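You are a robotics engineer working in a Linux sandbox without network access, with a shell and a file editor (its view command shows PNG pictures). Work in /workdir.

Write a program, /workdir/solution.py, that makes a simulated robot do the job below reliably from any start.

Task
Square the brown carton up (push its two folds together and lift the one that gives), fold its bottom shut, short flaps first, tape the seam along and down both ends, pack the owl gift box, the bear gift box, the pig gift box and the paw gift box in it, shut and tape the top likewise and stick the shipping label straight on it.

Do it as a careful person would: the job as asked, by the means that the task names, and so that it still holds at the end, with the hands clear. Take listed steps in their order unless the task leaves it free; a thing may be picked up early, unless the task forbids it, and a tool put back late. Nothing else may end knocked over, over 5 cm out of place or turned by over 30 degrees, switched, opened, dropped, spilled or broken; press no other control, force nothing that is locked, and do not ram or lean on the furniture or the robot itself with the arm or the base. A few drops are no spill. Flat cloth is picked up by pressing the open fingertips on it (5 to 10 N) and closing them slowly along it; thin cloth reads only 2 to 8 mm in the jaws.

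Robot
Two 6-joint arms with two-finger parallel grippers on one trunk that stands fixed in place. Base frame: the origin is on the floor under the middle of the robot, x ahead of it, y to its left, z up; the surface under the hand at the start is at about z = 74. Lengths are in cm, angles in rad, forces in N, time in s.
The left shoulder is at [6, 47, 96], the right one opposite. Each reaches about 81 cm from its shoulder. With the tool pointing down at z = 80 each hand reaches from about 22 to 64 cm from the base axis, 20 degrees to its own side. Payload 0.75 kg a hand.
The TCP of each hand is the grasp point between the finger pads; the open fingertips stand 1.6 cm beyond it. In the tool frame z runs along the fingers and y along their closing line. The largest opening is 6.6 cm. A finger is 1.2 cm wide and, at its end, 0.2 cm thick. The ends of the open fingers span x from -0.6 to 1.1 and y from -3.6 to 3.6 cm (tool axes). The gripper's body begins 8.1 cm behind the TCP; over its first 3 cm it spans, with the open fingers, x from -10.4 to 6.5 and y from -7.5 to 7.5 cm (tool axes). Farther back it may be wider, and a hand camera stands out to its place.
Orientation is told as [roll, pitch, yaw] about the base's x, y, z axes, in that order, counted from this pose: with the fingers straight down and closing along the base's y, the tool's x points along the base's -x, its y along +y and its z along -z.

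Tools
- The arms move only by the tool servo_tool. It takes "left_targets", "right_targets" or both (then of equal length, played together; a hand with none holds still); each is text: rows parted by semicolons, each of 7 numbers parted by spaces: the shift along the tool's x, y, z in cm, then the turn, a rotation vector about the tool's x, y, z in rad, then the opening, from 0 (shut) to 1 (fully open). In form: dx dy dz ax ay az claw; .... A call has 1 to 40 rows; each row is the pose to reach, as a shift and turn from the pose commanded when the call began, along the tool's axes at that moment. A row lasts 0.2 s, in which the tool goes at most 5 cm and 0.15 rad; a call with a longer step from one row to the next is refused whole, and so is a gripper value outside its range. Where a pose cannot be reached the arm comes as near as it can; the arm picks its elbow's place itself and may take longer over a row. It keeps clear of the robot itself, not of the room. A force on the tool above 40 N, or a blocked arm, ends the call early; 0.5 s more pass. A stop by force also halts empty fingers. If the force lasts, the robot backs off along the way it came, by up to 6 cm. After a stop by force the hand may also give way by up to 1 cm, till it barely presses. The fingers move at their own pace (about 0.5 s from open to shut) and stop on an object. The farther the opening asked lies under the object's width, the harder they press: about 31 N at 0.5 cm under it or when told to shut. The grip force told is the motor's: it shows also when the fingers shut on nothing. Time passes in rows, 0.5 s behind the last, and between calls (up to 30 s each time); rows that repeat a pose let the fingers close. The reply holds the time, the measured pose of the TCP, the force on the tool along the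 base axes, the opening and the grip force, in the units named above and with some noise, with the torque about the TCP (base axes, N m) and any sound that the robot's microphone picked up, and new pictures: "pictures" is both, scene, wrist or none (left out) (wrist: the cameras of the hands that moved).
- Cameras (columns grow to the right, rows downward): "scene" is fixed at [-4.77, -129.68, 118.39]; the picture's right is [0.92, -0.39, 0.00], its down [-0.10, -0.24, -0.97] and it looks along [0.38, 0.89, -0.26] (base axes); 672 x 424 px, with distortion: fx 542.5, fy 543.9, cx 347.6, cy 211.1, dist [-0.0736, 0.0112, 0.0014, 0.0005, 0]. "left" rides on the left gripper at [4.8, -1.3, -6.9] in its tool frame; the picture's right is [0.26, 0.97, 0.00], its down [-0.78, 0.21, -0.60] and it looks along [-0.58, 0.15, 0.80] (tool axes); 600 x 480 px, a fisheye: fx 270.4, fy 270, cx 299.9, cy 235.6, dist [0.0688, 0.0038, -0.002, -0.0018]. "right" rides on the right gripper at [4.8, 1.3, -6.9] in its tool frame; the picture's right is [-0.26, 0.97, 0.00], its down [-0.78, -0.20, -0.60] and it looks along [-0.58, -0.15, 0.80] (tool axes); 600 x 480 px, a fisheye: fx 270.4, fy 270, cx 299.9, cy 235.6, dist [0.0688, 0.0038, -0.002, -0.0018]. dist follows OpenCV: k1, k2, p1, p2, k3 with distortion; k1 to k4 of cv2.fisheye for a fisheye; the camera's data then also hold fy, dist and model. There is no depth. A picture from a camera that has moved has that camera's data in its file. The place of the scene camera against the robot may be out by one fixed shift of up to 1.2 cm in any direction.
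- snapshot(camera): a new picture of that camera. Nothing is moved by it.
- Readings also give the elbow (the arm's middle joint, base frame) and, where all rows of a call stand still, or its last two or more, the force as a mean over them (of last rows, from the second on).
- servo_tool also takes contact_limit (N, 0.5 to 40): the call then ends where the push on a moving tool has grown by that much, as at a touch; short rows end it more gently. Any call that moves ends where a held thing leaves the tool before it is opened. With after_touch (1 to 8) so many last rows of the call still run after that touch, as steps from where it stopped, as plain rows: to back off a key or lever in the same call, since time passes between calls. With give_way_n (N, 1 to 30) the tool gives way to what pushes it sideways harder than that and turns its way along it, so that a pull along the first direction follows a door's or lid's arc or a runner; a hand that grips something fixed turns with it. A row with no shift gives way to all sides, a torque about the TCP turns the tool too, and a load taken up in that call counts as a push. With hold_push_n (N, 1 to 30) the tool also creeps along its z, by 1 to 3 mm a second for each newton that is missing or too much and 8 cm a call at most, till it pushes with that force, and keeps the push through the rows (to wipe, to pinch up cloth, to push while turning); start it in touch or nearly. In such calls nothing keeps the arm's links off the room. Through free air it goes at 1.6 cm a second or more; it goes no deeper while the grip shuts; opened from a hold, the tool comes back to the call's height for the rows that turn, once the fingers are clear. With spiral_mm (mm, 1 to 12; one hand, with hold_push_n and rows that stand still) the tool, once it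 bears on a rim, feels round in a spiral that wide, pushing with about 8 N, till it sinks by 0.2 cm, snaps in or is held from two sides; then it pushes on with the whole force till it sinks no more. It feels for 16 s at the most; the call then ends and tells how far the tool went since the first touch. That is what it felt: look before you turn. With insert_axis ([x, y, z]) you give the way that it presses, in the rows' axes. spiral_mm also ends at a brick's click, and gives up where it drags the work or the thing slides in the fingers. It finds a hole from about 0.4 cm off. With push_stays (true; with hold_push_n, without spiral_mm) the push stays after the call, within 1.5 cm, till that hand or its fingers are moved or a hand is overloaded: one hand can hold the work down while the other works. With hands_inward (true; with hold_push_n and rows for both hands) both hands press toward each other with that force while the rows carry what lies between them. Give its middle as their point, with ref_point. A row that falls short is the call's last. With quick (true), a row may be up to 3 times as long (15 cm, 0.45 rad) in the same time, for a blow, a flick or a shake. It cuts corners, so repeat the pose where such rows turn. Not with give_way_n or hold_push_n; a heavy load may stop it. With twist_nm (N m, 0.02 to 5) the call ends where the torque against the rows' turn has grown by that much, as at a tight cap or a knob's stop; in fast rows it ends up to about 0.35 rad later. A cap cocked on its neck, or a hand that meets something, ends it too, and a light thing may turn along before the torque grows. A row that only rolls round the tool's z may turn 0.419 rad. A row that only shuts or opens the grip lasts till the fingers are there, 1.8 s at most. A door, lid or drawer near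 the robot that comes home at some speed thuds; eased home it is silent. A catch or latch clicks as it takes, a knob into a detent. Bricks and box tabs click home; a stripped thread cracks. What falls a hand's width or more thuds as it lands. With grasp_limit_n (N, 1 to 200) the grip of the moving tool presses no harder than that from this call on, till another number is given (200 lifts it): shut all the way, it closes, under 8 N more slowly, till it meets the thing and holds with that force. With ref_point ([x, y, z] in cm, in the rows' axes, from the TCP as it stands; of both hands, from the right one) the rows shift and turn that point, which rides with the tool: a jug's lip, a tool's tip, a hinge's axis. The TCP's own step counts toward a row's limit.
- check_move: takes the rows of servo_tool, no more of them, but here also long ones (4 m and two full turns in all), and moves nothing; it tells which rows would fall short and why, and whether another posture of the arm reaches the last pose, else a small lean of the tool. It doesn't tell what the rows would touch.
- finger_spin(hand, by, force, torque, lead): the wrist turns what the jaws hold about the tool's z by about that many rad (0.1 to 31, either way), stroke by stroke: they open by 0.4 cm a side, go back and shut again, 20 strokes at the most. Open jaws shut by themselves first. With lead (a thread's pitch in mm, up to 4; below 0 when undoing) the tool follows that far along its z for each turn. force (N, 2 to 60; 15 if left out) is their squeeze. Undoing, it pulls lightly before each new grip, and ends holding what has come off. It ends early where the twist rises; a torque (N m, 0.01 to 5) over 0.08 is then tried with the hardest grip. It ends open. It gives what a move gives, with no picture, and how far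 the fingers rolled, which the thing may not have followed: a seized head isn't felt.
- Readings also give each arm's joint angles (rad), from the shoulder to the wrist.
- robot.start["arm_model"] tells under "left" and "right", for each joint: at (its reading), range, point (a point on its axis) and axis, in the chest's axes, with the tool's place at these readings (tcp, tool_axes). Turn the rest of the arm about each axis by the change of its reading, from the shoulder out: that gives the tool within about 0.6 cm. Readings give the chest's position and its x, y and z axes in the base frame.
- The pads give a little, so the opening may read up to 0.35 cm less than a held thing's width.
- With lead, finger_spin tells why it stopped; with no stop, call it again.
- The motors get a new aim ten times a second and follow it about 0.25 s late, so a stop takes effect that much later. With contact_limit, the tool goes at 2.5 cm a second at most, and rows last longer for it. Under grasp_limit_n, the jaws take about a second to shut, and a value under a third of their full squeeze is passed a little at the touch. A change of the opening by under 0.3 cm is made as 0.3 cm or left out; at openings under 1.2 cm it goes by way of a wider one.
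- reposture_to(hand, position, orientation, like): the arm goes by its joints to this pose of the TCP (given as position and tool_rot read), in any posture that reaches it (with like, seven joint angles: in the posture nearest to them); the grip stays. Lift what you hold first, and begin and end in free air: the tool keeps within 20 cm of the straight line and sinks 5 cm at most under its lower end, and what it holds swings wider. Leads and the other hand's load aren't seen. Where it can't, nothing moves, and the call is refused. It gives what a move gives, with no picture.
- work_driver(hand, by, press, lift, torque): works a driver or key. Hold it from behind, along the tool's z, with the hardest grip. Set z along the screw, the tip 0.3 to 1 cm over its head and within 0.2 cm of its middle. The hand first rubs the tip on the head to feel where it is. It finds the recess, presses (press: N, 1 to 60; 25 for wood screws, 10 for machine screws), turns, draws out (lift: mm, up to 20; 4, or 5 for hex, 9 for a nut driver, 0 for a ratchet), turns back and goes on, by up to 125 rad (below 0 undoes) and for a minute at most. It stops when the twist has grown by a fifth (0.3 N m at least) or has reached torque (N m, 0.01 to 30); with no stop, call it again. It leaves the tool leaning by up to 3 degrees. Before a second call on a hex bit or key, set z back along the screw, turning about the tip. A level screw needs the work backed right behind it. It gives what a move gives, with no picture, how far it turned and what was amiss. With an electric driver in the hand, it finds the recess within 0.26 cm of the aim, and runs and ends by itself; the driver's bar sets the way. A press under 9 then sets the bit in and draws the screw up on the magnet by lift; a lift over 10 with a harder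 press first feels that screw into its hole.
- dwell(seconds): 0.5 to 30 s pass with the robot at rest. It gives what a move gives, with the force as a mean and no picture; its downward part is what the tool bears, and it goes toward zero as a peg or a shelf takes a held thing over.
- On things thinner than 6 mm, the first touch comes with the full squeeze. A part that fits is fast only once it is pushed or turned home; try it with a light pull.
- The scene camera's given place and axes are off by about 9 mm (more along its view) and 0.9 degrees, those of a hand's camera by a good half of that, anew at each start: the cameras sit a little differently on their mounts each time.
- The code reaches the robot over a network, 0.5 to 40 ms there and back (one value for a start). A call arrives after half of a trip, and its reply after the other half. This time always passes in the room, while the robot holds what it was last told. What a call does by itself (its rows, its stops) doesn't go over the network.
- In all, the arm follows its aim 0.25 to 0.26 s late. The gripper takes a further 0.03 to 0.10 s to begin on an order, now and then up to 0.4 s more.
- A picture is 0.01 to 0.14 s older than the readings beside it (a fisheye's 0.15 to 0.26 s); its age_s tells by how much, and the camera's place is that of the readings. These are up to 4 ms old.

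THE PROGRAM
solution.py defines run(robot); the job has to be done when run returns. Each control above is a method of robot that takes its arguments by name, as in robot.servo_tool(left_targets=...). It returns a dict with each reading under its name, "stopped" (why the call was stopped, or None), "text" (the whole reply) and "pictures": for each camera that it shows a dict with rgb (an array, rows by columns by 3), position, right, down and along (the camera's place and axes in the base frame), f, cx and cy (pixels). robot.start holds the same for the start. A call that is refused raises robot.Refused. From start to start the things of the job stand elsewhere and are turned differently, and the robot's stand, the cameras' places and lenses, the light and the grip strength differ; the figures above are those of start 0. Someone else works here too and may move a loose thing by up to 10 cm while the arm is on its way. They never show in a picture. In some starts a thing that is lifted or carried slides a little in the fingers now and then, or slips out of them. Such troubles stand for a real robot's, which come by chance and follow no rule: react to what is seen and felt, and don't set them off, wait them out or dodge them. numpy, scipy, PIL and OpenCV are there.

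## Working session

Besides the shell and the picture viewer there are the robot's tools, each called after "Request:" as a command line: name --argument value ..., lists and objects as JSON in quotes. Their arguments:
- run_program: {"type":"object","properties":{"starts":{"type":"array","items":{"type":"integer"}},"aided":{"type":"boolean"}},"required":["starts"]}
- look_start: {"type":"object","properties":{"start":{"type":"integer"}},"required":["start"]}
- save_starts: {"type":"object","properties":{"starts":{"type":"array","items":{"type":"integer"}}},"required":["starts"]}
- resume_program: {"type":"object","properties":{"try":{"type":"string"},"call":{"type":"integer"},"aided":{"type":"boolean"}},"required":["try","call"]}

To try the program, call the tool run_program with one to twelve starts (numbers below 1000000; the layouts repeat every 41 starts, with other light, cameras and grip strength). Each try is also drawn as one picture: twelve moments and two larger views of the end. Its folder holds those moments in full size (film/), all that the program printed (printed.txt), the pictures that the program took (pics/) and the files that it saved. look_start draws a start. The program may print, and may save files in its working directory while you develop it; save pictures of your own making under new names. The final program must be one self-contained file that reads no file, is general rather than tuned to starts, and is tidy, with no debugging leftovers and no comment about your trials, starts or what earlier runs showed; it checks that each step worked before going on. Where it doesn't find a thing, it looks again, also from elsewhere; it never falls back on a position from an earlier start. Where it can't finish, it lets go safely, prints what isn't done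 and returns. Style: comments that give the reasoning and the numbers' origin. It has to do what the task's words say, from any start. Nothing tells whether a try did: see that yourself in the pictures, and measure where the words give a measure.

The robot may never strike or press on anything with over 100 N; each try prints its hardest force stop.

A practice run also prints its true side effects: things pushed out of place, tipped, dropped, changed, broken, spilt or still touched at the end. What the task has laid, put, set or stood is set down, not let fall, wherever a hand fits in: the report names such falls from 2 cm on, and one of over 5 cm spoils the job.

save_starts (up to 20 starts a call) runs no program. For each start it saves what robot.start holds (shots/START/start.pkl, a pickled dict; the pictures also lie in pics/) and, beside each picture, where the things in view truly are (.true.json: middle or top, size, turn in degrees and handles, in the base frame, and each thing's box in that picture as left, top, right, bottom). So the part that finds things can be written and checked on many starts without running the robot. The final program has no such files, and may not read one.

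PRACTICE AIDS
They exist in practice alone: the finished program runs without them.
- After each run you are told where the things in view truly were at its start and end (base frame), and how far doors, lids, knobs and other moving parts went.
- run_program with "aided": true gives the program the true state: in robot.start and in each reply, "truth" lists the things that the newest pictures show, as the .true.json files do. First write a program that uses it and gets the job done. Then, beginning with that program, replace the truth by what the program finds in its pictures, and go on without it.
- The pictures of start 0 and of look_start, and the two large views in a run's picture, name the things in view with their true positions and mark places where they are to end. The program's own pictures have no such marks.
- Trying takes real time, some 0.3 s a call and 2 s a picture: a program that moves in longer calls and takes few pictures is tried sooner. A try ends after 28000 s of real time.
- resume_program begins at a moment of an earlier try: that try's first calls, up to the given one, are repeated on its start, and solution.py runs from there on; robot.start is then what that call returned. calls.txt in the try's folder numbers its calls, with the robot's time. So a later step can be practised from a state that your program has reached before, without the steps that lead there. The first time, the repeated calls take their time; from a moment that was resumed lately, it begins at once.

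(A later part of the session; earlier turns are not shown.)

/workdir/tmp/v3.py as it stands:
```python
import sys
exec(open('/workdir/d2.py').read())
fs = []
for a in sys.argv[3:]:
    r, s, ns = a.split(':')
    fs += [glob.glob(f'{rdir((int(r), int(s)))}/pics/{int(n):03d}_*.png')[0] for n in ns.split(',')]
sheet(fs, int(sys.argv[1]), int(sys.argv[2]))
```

Request:
run_program --starts '[205,206,207,208,209,210,211,212]'

```text
start 205: the program ran to its end; ended at 1646 s after 707 calls; force stops 0; side effects: none; picture: runs/121_start205/film.png
truly, at the start (base frame, cm): owl gift box middle [43.1, 8.4, 76.1], turned -102.0 degrees; brown carton inside top [37.0, -23.0, 82.3], turned -90.0 degrees; bear gift box middle [34.1, 15.7, 75.6], turned -117.0 degrees; pig gift box middle [29.8, 4.2, 75.7], turned 160.0 degrees; paw gift box middle [34.9, -8.5, 75.4], turned 88.0 degrees; shipping label middle [53.5, 1.5, 81.5], turned -90.0 degrees; brown carton back wall middle [41.5, -39.0, 75.1], turned to 178.0 degrees (shut 90.0, open 0.0); brown carton back top flap middle [50.6, -39.0, 75.1], turned to 0.0 degrees (shut 90.0, open 0.0); brown carton right wall middle [41.5, -42.0, 74.5], turned to 2.0 degrees (shut 90.0, open 0.0); brown carton right top flap middle [50.2, -42.0, 74.5], turned to -0.0 degrees (shut 90.0, open 0.0); brown carton front top flap middle [50.6, -23.0, 74.2], turned to 0.0 degrees (shut 90.0, open 0.0); brown carton back bottom flap middle [32.4, -39.0, 75.1], turned to 0.0 degrees (shut 90.0, open 0.0); brown carton left wall middle [41.5, -20.0, 74.8], turned to 2.0 degrees (shut 90.0, open 0.0); brown carton left top flap middle [50.2, -20.0, 74.8], turned to 0.0 degrees (shut 90.0, open 0.0); brown carton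 right bottom flap middle [32.8, -42.0, 74.5], turned to -0.0 degrees (shut 90.0, open 0.0); brown carton front bottom flap middle [32.4, -23.0, 74.2], turned to 0.0 degrees (shut 90.0, open 0.0)
truly, at the end (base frame, cm): brown carton middle [31.3, -16.2, 79.2], turned 141.0 degrees; brown carton inside top [36.4, -9.8, 74.8], turned 141.0 degrees; shipping label middle [39.1, -6.9, 84.5], turned -128.0 degrees; little owl middle [31.5, 41.0, 75.9], turned -90.0 degrees; picket fence middle [39.5, 42.5, 75.9], turned -90.0 degrees; brown carton front top flap middle [33.8, -13.0, 84.3], turned to 90.4 degrees (shut 90.0, open 0.0); brown carton left top flap middle [42.2, -14.3, 83.5], turned to 95.9 degrees (shut 90.0, open 0.0); picket fence middle [47.0, 41.0, 75.9], turned -90.0 degrees; brown carton left wall middle [45.3, -16.9, 79.2], turned to 91.7 degrees (shut 90.0, open 0.0); cottage roof middle [51.0, 55.5, 78.3], turned -90.0 degrees; brown carton back top flap middle [39.4, -6.9, 84.3], turned to 90.5 degrees (shut 90.0, open 0.0); brown carton right top flap middle [30.9, -5.6, 83.5], turned to 96.5 degrees (shut 90.0, open 0.0)
truly, parts that move: brown carton back wall turns from 90 (shut) to 0 (open) degrees: 178 at the start, 45 to 178 on the way, 88.3 at the end; brown carton back top flap turns from 90 (shut) to 0 (open) degrees: 0 at the start, -79.4 to 90.5 on the way, 90.5 at the end; brown carton right wall turns from 90 (shut) to 0 (open) degrees: 2 at the start, 2 to 135 on the way, 91.7 at the end; brown carton right top flap turns from 90 (shut) to 0 (open) degrees: -0 at the start, -38.8 to 158.2 on the way, 96.5 at the end; brown carton front top flap turns from 90 (shut) to 0 (open) degrees: 0 at the start, -80.4 to 90.5 on the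 way, 90.4 at the end; brown carton back bottom flap turns from 90 (shut) to 0 (open) degrees: 0 at the start, -36.6 to 90.4 on the way, 90.1 at the end; brown carton left wall turns from 90 (shut) to 0 (open) degrees: 2 at the start, 2 to 135 on the way, 91.7 at the end; brown carton left top flap turns from 90 (shut) to 0 (open) degrees: 0 at the start, -43.7 to 156.3 on the way, 95.9 at the end
Done.

start 206: the program ran to its end; ended at 1529 s after 678 calls; force stops 0; side effects: none; picture: runs/121_start206/film.png
truly, at the start (base frame, cm): brown carton middle [41.8, -12.4, 74.2], turned -94.0 degrees; owl gift box middle [33.5, 9.5, 76.1], turned -108.0 degrees; brown carton inside top [37.3, -12.1, 82.3], turned -94.0 degrees; bear gift box middle [29.3, 21.4, 75.6], turned -172.0 degrees; pig gift box middle [43.7, 15.4, 75.7], turned 78.0 degrees; paw gift box middle [54.3, 4.5, 75.4], turned -23.0 degrees; shipping label middle [53.1, 19.8, 81.5], turned -77.0 degrees; brown carton left bottom flap middle [33.3, -8.8, 74.8], turned to 0.0 degrees (shut 90.0, open 0.0); brown carton front bottom flap middle [32.7, -11.8, 74.2], turned to 0.0 degrees (shut 90.0, open 0.0); brown carton left wall middle [42.0, -9.3, 74.8], turned to 2.0 degrees (shut 90.0, open 0.0); label feeder middle [55.6, 20.4, 77.7], turned -77.0 degrees; brown carton back bottom flap middle [31.7, -27.7, 75.1], turned to 0.0 degrees (shut 90.0, open 0.0); brown carton left top flap middle [50.7, -9.9, 74.8], turned to 0.0 degrees (shut 90.0, open 0.0); brown carton back wall middle [40.8, -28.3, 75.1], turned to 178.0 degrees (shut 90.0, open 0.0); brown carton front top flap middle [50.9, -12.9, 74.2], turned to 0.0 degrees (shut 90.0, open 0.0); brown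 carton back top flap middle [49.9, -28.9, 75.1], turned to 0.0 degrees (shut 90.0, open 0.0)
truly, at the end (base frame, cm): brown carton middle [31.3, -15.7, 79.2], turned 143.0 degrees; shipping label middle [38.2, -6.4, 84.5], turned -127.0 degrees; brown carton front top flap middle [33.8, -12.5, 84.3], turned to 90.6 degrees (shut 90.0, open 0.0); brown carton back top flap middle [38.7, -5.9, 84.3], turned to 90.7 degrees (shut 90.0, open 0.0); brown carton right top flap middle [30.6, -4.8, 83.4], turned to 98.0 degrees (shut 90.0, open 0.0); label feeder middle [55.6, 20.4, 77.7], turned -77.0 degrees; red tape gun middle [59.1, -46.6, 76.9], turned 10.0 degrees
truly, parts that move: brown carton left bottom flap turns from 90 (shut) to 0 (open) degrees: 0 at the start, 0 to 150.8 on the way, 89.9 at the end; brown carton front bottom flap turns from 90 (shut) to 0 (open) degrees: 0 at the start, -46.6 to 90.6 on the way, 90.2 at the end; brown carton left wall turns from 90 (shut) to 0 (open) degrees: 2 at the start, 2 to 134.7 on the way, 89.6 at the end; brown carton back bottom flap turns from 90 (shut) to 0 (open) degrees: 0 at the start, -33.2 to 90.5 on the way, 90.2 at the end; brown carton left top flap turns from 90 (shut) to 0 (open) degrees: 0 at the start, -42.9 to 153.3 on the way, 96.4 at the end; brown carton back wall turns from 90 (shut) to 0 (open) degrees: 178 at the start, 45.3 to 178 on the way, 90.4 at the end; brown carton front top flap turns from 90 (shut) to 0 (open) degrees: 0 at the start, -77.9 to 90.8 on the way, 90.6 at the end; brown carton back top flap turns from 90 (shut) to 0 (open) degrees: 0 at the start, -77 to 90.8 on the way, 90.7 at the end
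Done.

start 207: the program ran to its end; ended at 1623 s after 748 calls; force stops 0; side effects: none; picture: runs/121_start207/film.png
truly, at the start (base frame, cm): owl gift box middle [53.6, -0.2, 76.1], turned -90.0 degrees; brown carton inside top [47.0, -18.0, 82.3], turned -90.0 degrees; bear gift box middle [46.4, 17.4, 75.6], turned -177.0 degrees; pig gift box middle [59.1, 17.7, 75.7], turned 119.0 degrees; paw gift box middle [45.8, 4.8, 75.4], turned -158.0 degrees; shipping label middle [63.5, 6.5, 81.5], turned -90.0 degrees; brown carton front bottom flap middle [42.4, -18.0, 74.2], turned to 0.0 degrees (shut 90.0, open 0.0); brown carton back bottom flap middle [42.4, -34.0, 75.1], turned to 0.0 degrees (shut 90.0, open 0.0); brown carton left bottom flap middle [42.8, -15.0, 74.8], turned to 0.0 degrees (shut 90.0, open 0.0); brown carton right bottom flap middle [42.8, -37.0, 74.5], turned to -0.0 degrees (shut 90.0, open 0.0); brown carton back wall middle [51.5, -34.0, 75.1], turned to 178.0 degrees (shut 90.0, open 0.0); brown carton left wall middle [51.5, -15.0, 74.8], turned to 2.0 degrees (shut 90.0, open 0.0); brown carton right wall middle [51.5, -37.0, 74.5], turned to 2.0 degrees (shut 90.0, open 0.0); brown carton front top flap middle [60.6, -18.0, 74.2], turned to 0.0 degrees (shut 90.0, open 0.0); brown carton left top flap middle [60.2, -15.0, 74.8], turned to 0.0 degrees (shut 90.0, open 0.0); brown carton back top flap middle [60.6, -34.0, 75.1], turned to 0.0 degrees (shut 90.0, open 0.0)
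truly, at the end (base frame, cm): brown carton middle [36.6, -17.8, 79.2], turned 137.0 degrees; shipping label middle [39.8, -14.0, 84.5], turned -133.0 degrees; brown carton front top flap middle [39.4, -14.8, 84.3], turned to 90.5 degrees (shut 90.0, open 0.0); little owl middle [41.5, 46.0, 75.9], turned -90.0 degrees; brown carton left top flap middle [47.2, -16.6, 83.4], turned to 97.7 degrees (shut 90.0, open 0.0); picket fence middle [49.5, 48.7, 75.9], turned -91.0 degrees; brown carton left wall middle [50.2, -19.3, 79.2], turned to 88.2 degrees (shut 90.0, open 0.0); brown carton right top flap middle [36.9, -6.7, 83.5], turned to 96.5 degrees (shut 90.0, open 0.0); brown carton back top flap middle [44.7, -8.5, 84.3], turned to 90.5 degrees (shut 90.0, open 0.0); picket fence middle [57.0, 46.0, 75.9], turned -90.0 degrees; brown carton right wall middle [33.9, -4.0, 79.2], turned to 88.2 degrees (shut 90.0, open 0.0)
truly, parts that move: brown carton front bottom flap turns from 90 (shut) to 0 (open) degrees: 0 at the start, -36.6 to 90.4 on the way, 90 at the end; brown carton back bottom flap turns from 90 (shut) to 0 (open) degrees: 0 at the start, -35.1 to 90.5 on the way, 90 at the end; brown carton left bottom flap turns from 90 (shut) to 0 (open) degrees: 0 at the start, 0 to 151.1 on the way, 89.7 at the end; brown carton right bottom flap turns from 90 (shut) to 0 (open) degrees: -0 at the start, -0 to 152.6 on the way, 89.7 at the end; brown carton back wall turns from 90 (shut) to 0 (open) degrees: 178 at the start, 45 to 178 on the way, 91.8 at the end; brown carton left wall turns from 90 (shut) to 0 (open) degrees: 2 at the start, 2 to 135 on the way, 88.2 at the end; brown carton right wall turns from 90 (shut) to 0 (open) degrees: 2 at the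 start, 2 to 135 on the way, 88.2 at the end; brown carton front top flap turns from 90 (shut) to 0 (open) degrees: 0 at the start, -75.4 to 90.6 on the way, 90.5 at the end
Could not pack the paw gift box: the hand does not get into the carton with the paw box
Done.

start 208: the program ran to its end; ended at 1263 s after 553 calls; force stops 0; side effects: none; picture: runs/121_start208/film.png
truly, at the start (base frame, cm): brown carton middle [40.9, -13.5, 74.2], turned -101.0 degrees; owl gift box middle [32.9, 21.6, 76.1], turned -75.0 degrees; brown carton inside top [36.6, -12.7, 82.3], turned -101.0 degrees; bear gift box middle [44.7, 23.4, 75.6], turned -155.0 degrees; pig gift box middle [41.6, 9.2, 75.7], turned 67.0 degrees; paw gift box middle [30.1, 8.1, 75.4], turned -163.0 degrees; shipping label middle [60.6, 5.4, 81.5], turned -90.0 degrees; brown carton left bottom flap middle [32.9, -8.9, 74.8], turned to 0.0 degrees (shut 90.0, open 0.0); brown carton front bottom flap middle [32.0, -11.8, 74.2], turned to 0.0 degrees (shut 90.0, open 0.0); brown carton left wall middle [41.5, -10.6, 74.8], turned to 2.0 degrees (shut 90.0, open 0.0); brown carton back bottom flap middle [29.0, -27.5, 75.1], turned to 0.0 degrees (shut 90.0, open 0.0); brown carton back wall middle [37.9, -29.2, 75.1], turned to 178.0 degrees (shut 90.0, open 0.0); brown carton left top flap middle [50.1, -12.2, 74.8], turned to 0.0 degrees (shut 90.0, open 0.0); brown carton front top flap middle [49.9, -15.3, 74.2], turned to 0.0 degrees (shut 90.0, open 0.0); brown carton back top flap middle [46.9, -31.0, 75.1], turned to 0.0 degrees (shut 90.0, open 0.0)
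truly, at the end (base frame, cm): brown carton middle [35.0, 8.3, 87.1], turned 157.0 degrees; owl gift box middle [41.4, 36.3, 76.1], turned -80.0 degrees; brown carton inside top [31.8, 0.8, 91.6], turned 157.0 degrees; bear gift box middle [53.3, 18.3, 75.6], turned 81.0 degrees; pig gift box middle [55.1, 30.3, 75.7], turned 51.0 degrees; shipping label middle [60.6, 5.4, 81.5], turned -90.0 degrees; little owl middle [31.5, 51.0, 75.9], turned -90.0 degrees; picket fence middle [39.5, 52.5, 75.9], turned -90.0 degrees; brown carton front bottom flap middle [33.4, 4.6, 92.2], turned to 90.3 degrees (shut 90.0, open 0.0); brown carton back wall middle [28.0, -6.5, 87.1], turned to 92.4 degrees (shut 90.0, open 0.0); brown carton back bottom flap middle [29.6, -2.7, 92.2], turned to 90.3 degrees (shut 90.0, open 0.0); brown carton right bottom flap middle [24.9, 3.6, 91.8], turned to 90.9 degrees (shut 90.0, open 0.0); picket fence middle [47.0, 51.0, 75.9], turned -90.0 degrees; brown carton right wall middle [21.2, 5.3, 87.1], turned to 87.6 degrees (shut 90.0, open 0.0); brown carton left bottom flap middle [38.1, -1.7, 91.8], turned to 90.9 degrees (shut 90.0, open 0.0); red tape gun middle [52.1, -50.6, 76.9], turned 34.0 degrees
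truly, parts that move: brown carton left bottom flap turns from 90 (shut) to 0 (open) degrees: 0 at the start, 0 to 149.8 on the way, 90.9 at the end; brown carton front bottom flap turns from 90 (shut) to 0 (open) degrees: 0 at the start, -45.3 to 90.4 on the way, 90.3 at the end; brown carton left wall turns from 90 (shut) to 0 (open) degrees: 2 at the start, 2 to 135 on the way, 87.6 at the end; brown carton back bottom flap turns from 90 (shut) to 0 (open) degrees: 0 at the start, -34.2 to 90.4 on the way, 90.3 at the end; brown carton back wall turns from 90 (shut) to 0 (open) degrees: 178 at the start, 45 to 178 on the way, 92.4 at the end; brown carton left top flap turns from 90 (shut) to 0 (open) degrees: 0 at the start, 0 to 0 on the way, 0 at the end; brown carton front top flap turns from 90 (shut) to 0 (open) degrees: 0 at the start, -1.2 to 4.5 on the way, 0.3 at the end; brown carton back top flap turns from 90 (shut) to 0 (open) degrees: 0 at the start, -5.2 to 3.2 on the way, 2.5 at the end
Could not tape the bottom: stopped in row 15 (right hand): the held thing left the tool; the commanded pose is now the measured one
Could not tape the bottom: the tape has not stuck all along
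Could not tape the bottom: a pose is out of the right arm's reach
Could not tape the bottom: a pose is out of the right arm's reach
Could not tape the bottom: a pose is out of the right arm's reach
Could not tape the bottom: a pose is out of the right arm's reach
Not done: tape the bottom; turn it over; open its top; pack the owl gift box; pack the pig gift box; pack the paw gift box; pack the bear gift box; fold the short top flaps; fold the long top flaps; tape the top; take the label; lay the label on; press the label down; put the gun back

start 209: the program ran to its end; ended at 1530 s after 690 calls; force stops 0; side effects: none; picture: runs/121_start209/film.png
truly, at the start (base frame, cm): brown carton middle [44.0, -28.1, 74.2], turned -84.0 degrees; owl gift box middle [35.2, 3.2, 76.1], turned 95.0 degrees; brown carton inside top [39.5, -28.5, 82.3], turned -84.0 degrees; bear gift box middle [30.4, 14.3, 75.6], turned 10.0 degrees; pig gift box middle [45.0, -1.7, 75.7], turned 117.0 degrees; paw gift box middle [43.5, 10.8, 75.4], turned -100.0 degrees; shipping label middle [56.4, -0.1, 81.5], turned -119.0 degrees; brown carton left bottom flap middle [35.0, -26.0, 74.8], turned to 0.0 degrees (shut 90.0, open 0.0); brown carton front bottom flap middle [34.9, -29.0, 74.2], turned to 0.0 degrees (shut 90.0, open 0.0); brown carton left wall middle [43.7, -25.1, 74.8], turned to 2.0 degrees (shut 90.0, open 0.0); brown carton back bottom flap middle [36.5, -44.9, 75.1], turned to 0.0 degrees (shut 90.0, open 0.0); brown carton back wall middle [45.6, -44.0, 75.1], turned to 178.0 degrees (shut 90.0, open 0.0); brown carton left top flap middle [52.4, -24.2, 74.8], turned to 0.0 degrees (shut 90.0, open 0.0); brown carton right bottom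 flap middle [37.2, -47.9, 74.5], turned to -0.0 degrees (shut 90.0, open 0.0); brown carton front top flap middle [53.1, -27.1, 74.2], turned to 0.0 degrees (shut 90.0, open 0.0); label feeder middle [58.6, -1.4, 77.7], turned -119.0 degrees
truly, at the end (base frame, cm): brown carton middle [31.7, -15.8, 79.2], turned 143.0 degrees; shipping label middle [38.8, -6.0, 84.5], turned -126.0 degrees; little owl middle [31.5, 41.0, 75.9], turned -90.0 degrees; brown carton front top flap middle [34.2, -12.5, 84.3], turned to 90.6 degrees (shut 90.0, open 0.0); brown carton left top flap middle [42.5, -13.6, 83.3], turned to 98.9 degrees (shut 90.0, open 0.0); brown carton left wall middle [45.7, -16.0, 79.2], turned to 90.5 degrees (shut 90.0, open 0.0); brown carton back top flap middle [39.3, -6.1, 84.3], turned to 90.7 degrees (shut 90.0, open 0.0); brown carton right top flap middle [31.0, -5.1, 83.4], turned to 96.8 degrees (shut 90.0, open 0.0); red tape gun middle [46.7, -64.6, 76.9], turned -12.0 degrees
truly, parts that move: brown carton left bottom flap turns from 90 (shut) to 0 (open) degrees: 0 at the start, 0 to 148.6 on the way, 89.8 at the end; brown carton front bottom flap turns from 90 (shut) to 0 (open) degrees: 0 at the start, -46.2 to 90.5 on the way, 90.1 at the end; brown carton left wall turns from 90 (shut) to 0 (open) degrees: 2 at the start, 2 to 135 on the way, 90.5 at the end; brown carton back bottom flap turns from 90 (shut) to 0 (open) degrees: 0 at the start, -33.7 to 90.4 on the way, 90.1 at the end; brown carton back wall turns from 90 (shut) to 0 (open) degrees: 178 at the start, 45 to 178 on the way, 89.5 at the end; brown carton left top flap turns from 90 (shut) to 0 (open) degrees: 0 at the start, -44.5 to 156.9 on the way, 98.9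 at the end; brown carton right bottom flap turns from 90 (shut) to 0 (open) degrees: -0 at the start, -0 to 150.8 on the way, 89.8 at the end; brown carton front top flap turns from 90 (shut) to 0 (open) degrees: 0 at the start, -80.5 to 90.7 on the way, 90.6 at the end
Could not pack the owl gift box: stopped in row 8 (left hand): the held thing left the tool; the commanded pose is now the measured one
Done.

start 210: the program ran to its end; ended at 1524 s after 685 calls; force stops 0; side effects: none; picture: runs/121_start210/film.png
truly, at the start (base frame, cm): brown carton middle [49.2, -14.0, 74.2], turned -124.0 degrees; owl gift box middle [47.6, 19.4, 76.1], turned -109.0 degrees; brown carton inside top [45.5, -11.5, 82.3], turned -124.0 degrees; bear gift box middle [35.5, 23.8, 75.6], turned 82.0 degrees; pig gift box middle [39.8, 8.0, 75.7], turned 44.0 degrees; paw gift box middle [29.6, 0.4, 75.4], turned 175.0 degrees; shipping label middle [57.2, 7.9, 81.5], turned -96.0 degrees; brown carton left bottom flap middle [43.6, -6.6, 74.8], turned to 0.0 degrees (shut 90.0, open 0.0); brown carton front bottom flap middle [41.6, -8.9, 74.2], turned to 0.0 degrees (shut 90.0, open 0.0); brown carton back bottom flap middle [32.7, -22.2, 75.1], turned to 0.0 degrees (shut 90.0, open 0.0); brown carton right bottom flap middle [31.4, -24.9, 74.5], turned to -0.0 degrees (shut 90.0, open 0.0); label feeder middle [59.8, 7.6, 77.7], turned -96.0 degrees; brown carton back wall middle [40.3, -27.3, 75.1], turned to 178.0 degrees (shut 90.0, open 0.0); brown carton left wall middle [50.9, -11.5, 74.8], turned to 2.0 degrees (shut 90.0, open 0.0); brown carton back top flap middle [47.9, -32.4, 75.1], turned to 0.0 degrees (shut 90.0, open 0.0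); brown carton front top flap middle [56.8, -19.1, 74.2], turned to 0.0 degrees (shut 90.0, open 0.0)
truly, at the end (base frame, cm): brown carton middle [31.2, -16.4, 79.2], turned 142.0 degrees; shipping label middle [38.7, -6.8, 84.5], turned -127.0 degrees; little owl middle [31.5, 51.0, 75.9], turned -90.0 degrees; brown carton front top flap middle [33.7, -13.2, 84.3], turned to 90.5 degrees (shut 90.0, open 0.0); picket fence middle [39.5, 52.5, 75.9], turned -90.0 degrees; red tape gun middle [44.5, -54.1, 76.9], turned 18.0 degrees; picket fence middle [47.0, 51.0, 75.9], turned -90.0 degrees; brown carton back top flap middle [38.9, -6.8, 84.3], turned to 90.7 degrees (shut 90.0, open 0.0); brown carton right top flap middle [30.6, -5.7, 83.5], turned to 96.4 degrees (shut 90.0, open 0.0)
truly, parts that move: brown carton left bottom flap turns from 90 (shut) to 0 (open) degrees: 0 at the start, 0 to 150.7 on the way, 89.8 at the end; brown carton front bottom flap turns from 90 (shut) to 0 (open) degrees: 0 at the start, -47.8 to 90.6 on the way, 90.1 at the end; brown carton back bottom flap turns from 90 (shut) to 0 (open) degrees: 0 at the start, -33.7 to 90.5 on the way, 90.2 at the end; brown carton right bottom flap turns from 90 (shut) to 0 (open) degrees: -0 at the start, -0 to 152.9 on the way, 90 at the end; brown carton back wall turns from 90 (shut) to 0 (open) degrees: 178 at the start, 45 to 178 on the way, 89.1 at the end; brown carton left wall turns from 90 (shut) to 0 (open) degrees: 2 at the start, 2 to 135 on the way, 90.9 at the end; brown carton back top flap turns from 90 (shut) to 0 (open) degrees: 0 at the start, -76.7 to 90.7 on the way, 90.7 at the end; brown carton front top flap turns from 90 (shut) to 0 (open) degrees: 0 at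 the start, -74.9 to 90.6 on the way, 90.5 at the end
Done.

start 211: the program ran to its end; ended at 1487 s after 655 calls; force stops 0; side effects: none; picture: runs/121_start211/film.png
truly, at the start (base frame, cm): brown carton middle [45.6, -7.7, 74.2], turned -72.0 degrees; owl gift box middle [44.1, 33.7, 76.1], turned 160.0 degrees; brown carton inside top [41.3, -9.2, 82.3], turned -72.0 degrees; bear gift box middle [37.2, 18.2, 75.6], turned -119.0 degrees; pig gift box middle [52.2, 16.1, 75.7], turned 73.0 degrees; paw gift box middle [45.2, 23.8, 75.4], turned 89.0 degrees; shipping label middle [56.4, 29.9, 81.5], turned -111.0 degrees; brown carton left bottom flap middle [36.3, -7.6, 74.8], turned to 0.0 degrees (shut 90.0, open 0.0); brown carton front bottom flap middle [36.9, -10.6, 74.2], turned to 0.0 degrees (shut 90.0, open 0.0); brown carton left wall middle [44.6, -4.9, 74.8], turned to 2.0 degrees (shut 90.0, open 0.0); brown carton back bottom flap middle [41.9, -25.8, 75.1], turned to 0.0 degrees (shut 90.0, open 0.0); brown carton left top flap middle [52.9, -2.1, 74.8], turned to 0.0 degrees (shut 90.0, open 0.0); brown carton front top flap middle [54.2, -4.9, 74.2], turned to 0.0 degrees (shut 90.0, open 0.0); brown carton right bottom flap middle [43.2, -28.5, 74.5], turned to -0.0 degrees (shut 90.0, open 0.0); brown carton back wall middle [50.6, -22.9, 75.1], turned to 178.0 degrees (shut 90.0, open 0.0); label feeder middle [58.9, 28.9, 77.7], turned -111.0 degrees
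truly, at the end (base frame, cm): brown carton middle [31.9, -16.8, 79.2], turned 144.0 degrees; shipping label middle [38.7, -7.1, 84.5], turned -126.0 degrees; brown carton front top flap middle [34.3, -13.5, 84.3], turned to 90.6 degrees (shut 90.0, open 0.0); brown carton left top flap middle [42.4, -14.3, 83.4], turned to 96.8 degrees (shut 90.0, open 0.0); brown carton left wall middle [45.7, -16.6, 79.2], turned to 88.9 degrees (shut 90.0, open 0.0); little owl middle [36.5, 61.0, 75.9], turned -90.0 degrees; brown carton back top flap middle [38.9, -6.6, 84.3], turned to 90.6 degrees (shut 90.0, open 0.0); brown carton right top flap middle [30.9, -5.8, 83.4], turned to 97.4 degrees (shut 90.0, open 0.0); label feeder middle [58.9, 28.9, 77.7], turned -111.0 degrees; picket fence middle [44.5, 62.5, 75.9], turned -90.0 degrees; red tape gun middle [59.1, -42.9, 76.9], turned 33.0 degrees; picket fence middle [52.0, 61.0, 75.9], turned -90.0 degrees
truly, parts that move: brown carton left bottom flap turns from 90 (shut) to 0 (open) degrees: 0 at the start, 0 to 148.9 on the way, 89.7 at the end; brown carton front bottom flap turns from 90 (shut) to 0 (open) degrees: 0 at the start, -50.5 to 90.4 on the way, 90 at the end; brown carton left wall turns from 90 (shut) to 0 (open) degrees: 2 at the start, 2 to 135 on the way, 88.9 at the end; brown carton back bottom flap turns from 90 (shut) to 0 (open) degrees: 0 at the start, -30.9 to 90.5 on the way, 90 at the end; brown carton left top flap turns from 90 (shut) to 0 (open) degrees: 0 at the start, -43.7 to 154.1 on the way, 96.8 at the end; brown carton front top flap turns from 90 (shut) to 0 (open) degrees: 0 at the start, -76.9 to 90.8 on the way, 90.6 at the end; brown carton right bottom flap turns from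 90 (shut) to 0 (open) degrees: -0 at the start, -0 to 151.8 on the way, 89.8 at the end; brown carton back wall turns from 90 (shut) to 0 (open) degrees: 178 at the start, 45 to 178 on the way, 91.1 at the end
Done.

start 212: the program ran to its end; ended at 2188 s after 959 calls; force stops 0; side effects: none; picture: runs/121_start212/film.png
truly, at the start (base frame, cm): brown carton middle [41.5, -18.0, 74.2], turned -90.0 degrees; owl gift box middle [45.4, 19.7, 76.1], turned 169.0 degrees; brown carton inside top [37.0, -18.0, 82.3], turned -90.0 degrees; bear gift box middle [30.8, 16.7, 75.6], turned 104.0 degrees; pig gift box middle [44.1, -1.3, 75.7], turned 10.0 degrees; paw gift box middle [41.7, 8.1, 75.4], turned -12.0 degrees; shipping label middle [53.5, 6.5, 81.5], turned -90.0 degrees; brown carton left wall middle [41.5, -15.0, 74.8], turned to 2.0 degrees (shut 90.0, open 0.0); brown carton left bottom flap middle [32.8, -15.0, 74.8], turned to 0.0 degrees (shut 90.0, open 0.0); brown carton front bottom flap middle [32.4, -18.0, 74.2], turned to 0.0 degrees (shut 90.0, open 0.0); brown carton left top flap middle [50.2, -15.0, 74.8], turned to 0.0 degrees (shut 90.0, open 0.0); brown carton front top flap middle [50.6, -18.0, 74.2], turned to 0.0 degrees (shut 90.0, open 0.0); brown carton back wall middle [41.5, -34.0, 75.1], turned to 178.0 degrees (shut 90.0, open 0.0); brown carton back bottom flap middle [32.4, -34.0, 75.1], turned to 0.0 degrees (shut 90.0, open 0.0); label feeder middle [56.1, 6.5, 77.7], turned -90.0 degrees; brown carton right wall middle [41.5, -37.0, 74.5], turned to 2.0 degrees (shut 90.0, open 0.0)
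truly, at the end (base frame, cm): brown carton middle [31.5, -17.0, 79.2], turned 143.0 degrees; shipping label middle [53.5, 6.5, 81.5], turned -90.0 degrees; little owl middle [31.5, 46.0, 75.9], turned -90.0 degrees; brown carton front top flap middle [33.9, -13.8, 84.2], turned to 90.8 degrees (shut 90.0, open 0.0); picket fence middle [39.5, 47.5, 75.9], turned -90.0 degrees; brown carton left top flap middle [42.2, -14.8, 83.2], turned to 99.8 degrees (shut 90.0, open 0.0); picket fence middle [47.0, 46.0, 75.9], turned -90.0 degrees; brown carton left wall middle [45.4, -17.2, 79.2], turned to 90.4 degrees (shut 90.0, open 0.0); brown carton back top flap middle [39.0, -7.3, 84.2], turned to 90.8 degrees (shut 90.0, open 0.0); brown carton right top flap middle [30.7, -6.2, 83.2], turned to 100.5 degrees (shut 90.0, open 0.0); cottage roof middle [51.0, 60.5, 78.3], turned -90.0 degrees; red tape gun middle [48.1, -61.9, 76.9], turned 16.0 degrees; brown carton right wall middle [27.5, -3.8, 79.2], turned to 90.4 degrees (shut 90.0, open 0.0)
truly, parts that move: brown carton left wall turns from 90 (shut) to 0 (open) degrees: 2 at the start, 2 to 135 on the way, 90.4 at the end; brown carton left bottom flap turns from 90 (shut) to 0 (open) degrees: 0 at the start, 0 to 150 on the way, 89.7 at the end; brown carton front bottom flap turns from 90 (shut) to 0 (open) degrees: 0 at the start, -51.6 to 90.6 on the way, 90 at the end; brown carton left top flap turns from 90 (shut) to 0 (open) degrees: 0 at the start, -37.9 to 157.3 on the way, 99.8 at the end; brown carton front top flap turns from 90 (shut) to 0 (open) degrees: 0 at the start, -81.6 to 90.9 on the way, 90.8 at the end; brown carton back wall turns from 90 (shut) to 0 (open) degrees: 178 at the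 start, 45 to 178 on the way, 89.6 at the end; brown carton back bottom flap turns from 90 (shut) to 0 (open) degrees: 0 at the start, -33.5 to 90.7 on the way, 90 at the end; brown carton right wall turns from 90 (shut) to 0 (open) degrees: 2 at the start, 2 to 135 on the way, 90.4 at the end
Could not make room: stopped in row 8 (left hand): the held thing left the tool; the commanded pose is now the measured one
Could not fold the long bottom flaps: a flap is jammed
Could not tape the top: the tape has not stuck all along
Could not tape the top: the tape has not stuck all along
Could not tape the top: the tape has not stuck all along
Could not tape the top: stopped in row 5 (right hand): the held thing left the tool; the commanded pose is now the measured one
Could not tape the top: the tape has not stuck all along
Could not tape the top: the tape has not stuck all along
Not done: tape the top; take the label; lay the label on; press the label down; put the gun back
```

View /workdir/runs/121_start208/film.png

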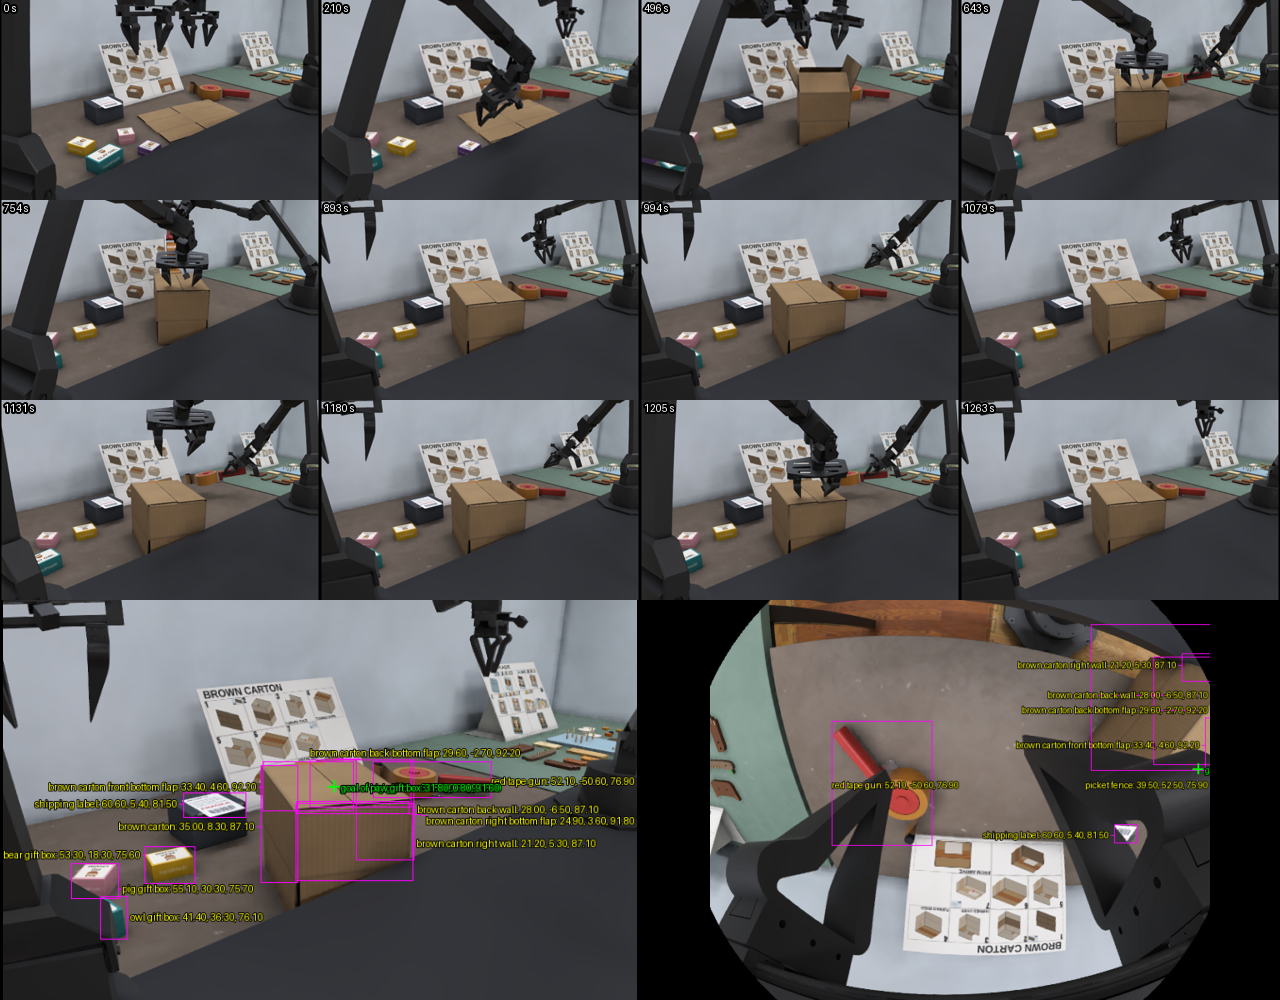

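```bash
cd /workdir; cp solution.py final_121.py; cp -r p p_bak17; for s in 208 212; do ls runs/121_start$s/pics/*.png | xargs -n1 basename | sed 's/.png//; s/_left/l/; s/_right/r/; s/_scene/s/' | sort -n | tr '\n' ' '; echo; echo; done; sed -n 215,328p p/60_eyes.py
```

```text
000l 000r 000s 001l 002r 003s 008l 011l 016r 019r 023r 027r 031r 035r 038r 042r 046r 050r 053r 057r 063l 067l 070l 074l 077l 081l 084l 088l 091l 095l 096s 099l 106l 113l 114s 117l 124l 131l 132s 135l 142l 149l 150s 153l 160l 168r 169s 174l 175r 176s 186r 187s 191l 192r 193s 215r 216s 219r 220s 230l 231s 235l 236r 237s 245l 246s 250l 251r 252s 260l 261s 265l 266r 267s 275l 276s 279l 280s 284l 285r 286s 294l 295s 299r 300s 303r 304s 310l 311s 316l 317s 319r 320s 330r 331s 335l 336s 340r 341s 344r 345s 353r 354s 357r 358s 361r 362s 368l 369s 374l 375s 377r 378s 381r 382s 403r 404s 411r 412s 413r 417l 418s 419l 423l 424s 428r 429s 432r 433s 439l 440s 445l 446s 448r 449s 455r 456s 464l 465s 469r 470s 473r 474s 480l 481s 486l 487s 489r 490s 496r 497s 505l 506s 510r 511s 514r 515s 521l 522s 527l 528s 530r 531s 537r 538s 546l 547s 551r 552s 555r 556s 562l 563s 568l 569s 571r 572s 578r 579s 587l 588s 

000l 000r 000s 001l 002r 003s 008l 011l 016r 020r 023r 027r 031r 034r 038r 042r 045r 049r 052r 056r 061l 065l 069l 072l 076l 079l 083l 086l 090l 094l 095s 098l 109l 110s 113l 114s 117l 124l 131l 132s 135l 142l 149l 150s 153l 160l 166l 167s 170l 177l 184r 185s 190l 191r 192s 202r 203s 207l 208r 209s 230r 231s 234r 235s 245l 246s 250l 251r 252s 260l 261s 265l 266r 267s 274l 275s 279l 280r 281s 289l 290s 293l 294s 298l 299r 300s 309l 310s 313l 314s 318r 319s 328l 329s 333l 334r 335s 343l 344s 348r 349s 352r 353s 359l 360s 365l 366s 368r 369s 372r 373s 392r 393s 400r 401s 402r 406l 407s 408l 412l 413r 414s 429l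 430s 440l 441s 445l 446r 447s 454l 455s 459l 460r 461s 468l 469s 472l 473s 476l 477s 480l 486l 488l 489s 492l 494l 495s 500l 503l 504s 507l 508s 511l 518l 520l 521s 524l 526l 527s 532l 535l 536s 539l 540s 543l 549l 551l 552s 555l 557l 558s 563l 566l 567s 570l 571s 574l 580l 582l 583s 586l 588l 589s 594l 597l 598s 602r 603s 612l 613s 617l 618r 619s 626l 627s 630l 631s 635l 636r 637s 644l 645s 649r 650s 653r 654s 660l 661s 666l 667s 669r 670s 673r 674s 693r 694s 701r 702s 703r 707l 708s 709l 715r 716s 719r 720s 726l 727s 732l 733s 735r 736s 739r 740s 758r 759s 766r 767s 768r 772l 773s 774l 780r 781s 784r 785s 791l 792s 797l 798s 800r 801s 804r 805s 823r 824s 831r 832s 833r 837l 838s 839l 845r 846s 849r 850s 859r 860s 863r 864s 867r 868s 871r 872s 878l 879s 884l 885s 887r 888s 891r 892s 910r 911s 918r 919s 920r 924l 925s 926l 932r 933s 936r 937s 943l 944s 949l 950s 952r 953s 956r 957s 975r 976s 983r 984s 985r 989l 990s 991l 

        view, thing = self.view(side), self.scene.things[name]
        return shown(view, self.mask(view, name), thing, thing.pose) > 0.55

    def sees_tape(self, side, end):
        """The taped share of the way from 3 cm down that end well onto the seam. Tape makes the blue
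        0.4 to 0.6 weaker than it is 5.5 cm to either side, except farther off, where it glares."""
        pose = self.scene.things['carton'].pose
        self.rig.rest(OTHER[side])
        self.aim(side, place(pose @ at(8 * end)), 24, 45, yaw(pose) + 90 + 90 * end)
        self.glance('carton', side, 'scene')
        line = vec(*((LENGTH + BOARD, 0, z) for z in (-3, -1.5)), *((x, 0, 0) for x in (10, 8, 6)))
        points = line * (end, 1, 1) + np.outer((-1, 1, -5.5, 5.5), Y)[:, None]
        view = self.view(side)
        pixels = view.project(apply(self.scene.things['carton'].pose, points))
        blue, clear = view.sample(view.colour[..., 1], pixels), view.sample(view.clear, pixels).min(0) > 0.9
        return np.mean((blue[:2].mean(0) < blue[2:].mean(0) - 0.15) | ~clear)

    def survey(self):
        """Finds the things, and calibrates the robot by seeing them from many postures."""
        shapes = {'carton': Flat(at(z=TABLE)), 'gun': Gun(at(z=TABLE + Gun.HEIGHT)),
                  'feeder': Feeder(at(z=TABLE + Feeder.HEIGHT)),
                  **{name: Gift(at(z=TABLE + size[2] / 2), size) for name, size in GIFT_SIZES.items()}}
        self.views = [self.view(camera) for camera in (LEFT, RIGHT, 'scene')]
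        looks = map(self.look_down, lattice((40, 52, 30), (36, 18, -2, -26, -55), [TABLE]))
        first = self.views[:2] + list(itertools.islice(looks, 5))
        self.find_casts()
        guesses = {name: [] for name in shapes}
        for count, view in enumerate(itertools.chain(first, looks), 1):
            for name, shape in shapes.items():
                turns = np.arange(0, shape.PERIOD, 10) - shape.PERIOD / 2
                guesses[name].append(self.searched(view, name, shape, ON_TABLE, range(20, 72), range(-85, 45), turns))
            if count >= len(first):
                best = {name: self.most_backed(name, guesses[name]) for name in shapes}
                missing = [name for name, guess in best.items() if guess.merit < 0.95 - count / 60]
                if not missing:
                    break
        expect(not missing, 'not found: ' + ', '.join(missing))
        self.scene.things.update({name: guess.thing for name, guess in best.items()})
        map_table(self.scene, self.views)
        for side in (RIGHT, LEFT):
            self.rig.rest(OTHER[side])
            for pose in plan_tour(self.scene, side, self.rig.hands[OTHER[side]].bulk(), self.rig.random):
                self.rig.travel(side, pose, 1.0)
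                self.still_view(side)
        self.calibrate()
        map_table(self.scene, self.views)

    def look_down(self, spot):
        side = RIGHT if spot[1] < 0 else LEFT
        self.rig.rest(OTHER[side])
        self.aim(side, spot, 40, 80)
        return self.still_view(side)

    def find_casts(self):
        """Each camera's colour cast is told by the table. The carton is the yellowest third of it."""
        ground, seen = lattice(range(30, 60), range(-62, 30), [TABLE]), {}
        for view in self.views:
            pixels = view.project(ground)
            seen.setdefault(view.camera, []).extend(
                view.sample(view.colour, pixels)[view.sample(view.clear, pixels) > 0.9])
        for camera, colours in seen.items():
            self.casts[camera] = np.median(sorted(colours, key=lambda c: c[1])[len(colours) // 3:], 0)

    def still_view(self, side):
        self.rig.wait(0.5)
        self.views.append(self.view(side))
        return self.views[-1]

    def calibrate(self):
        """Finds each thing in each picture by itself, and then the faults that make all pictures
        agree best. Outlines that stay far off count less and less."""
        things, sights = self.scene.things, {}
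        for view, (name, thing) in itertools.product(self.views, things.items()):
            merit, thing = self.searched(view, name, thing, ASKEW, *around(thing, 6, 10))
            if merit > 0.65:
                sights.setdefault(view, {})[name] = Sight(view, view.pose, thing, self.scene.blocks(name))
        doubts = {**dict.fromkeys(things, ON_TABLE * (4, 4, 1, 1, 1, 2)),
                  **{(camera, 'mount'): doubt for camera, doubt in MOUNT.items()},
                  **{(side, 'faults'): FAULTS for side in SIDES},
                  **{view: PLAY[view.camera] for view in self.views}}
        spreads = np.concatenate(list(doubts.values()))
        index = dict(zip(doubts, np.split(np.arange(len(spreads)), np.cumsum(list(map(len, doubts.values()))))))

        def changes(values):
            return {key: (spreads * values)[i] for key, i in index.items()}

        def fitted(name, changed):
            return things[name].varied(changed[name], at(*place(things[name].pose)))

        def misfits(view, changed):
            pose = self.true_camera(view, changed)
            return np.concatenate([sight.shifts(pose, fitted(name, changed)) for name, sight in sights[view].items()])

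        values = 0 * spreads
        for pixels in (60, 20, 8, 4, 3):
            weight, pull = np.eye(len(values)), -values
            for view, seen in sights.items():
                keys = index.keys() & {view, (view.camera, 'mount'), (view.camera, 'faults'), *seen}
                basis = np.eye(len(values))[np.concatenate([index[key] for key in keys])]
                off = misfits(view, changes(values))
                levers = slopes(lambda step: misfits(view, changes(values + step @ basis)), 0 * basis[:, 0]) @ basis
                trust = np.concatenate([sight.weights for sight in seen.values()]) / (1 + (off / pixels) ** 2) ** 2 / 2
                weight, pull = weight + levers.T * trust @ levers, pull - levers.T * trust @ off
            values = values + np.linalg.solve(weight, pull)
        changed = changes(values)
        things.update({name: fitted(name, changed) for name in things})
        for view in self.views:
            view.pose = self.true_camera(view, changed)
        for camera in MOUNT:
            self.mounts[camera] = self.mounts[camera] + changed[camera, 'mount']
        for side, hand in self.rig.hands.items():
            hand.correct(changed[side, 'faults'])
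```

```bash
cd /workdir && python3 tmp/v3.py 4 480 121:208:319,320,330,331,374,375,377,378,381,382,403,404,411,413,417,419
```

```text
(no output)
```

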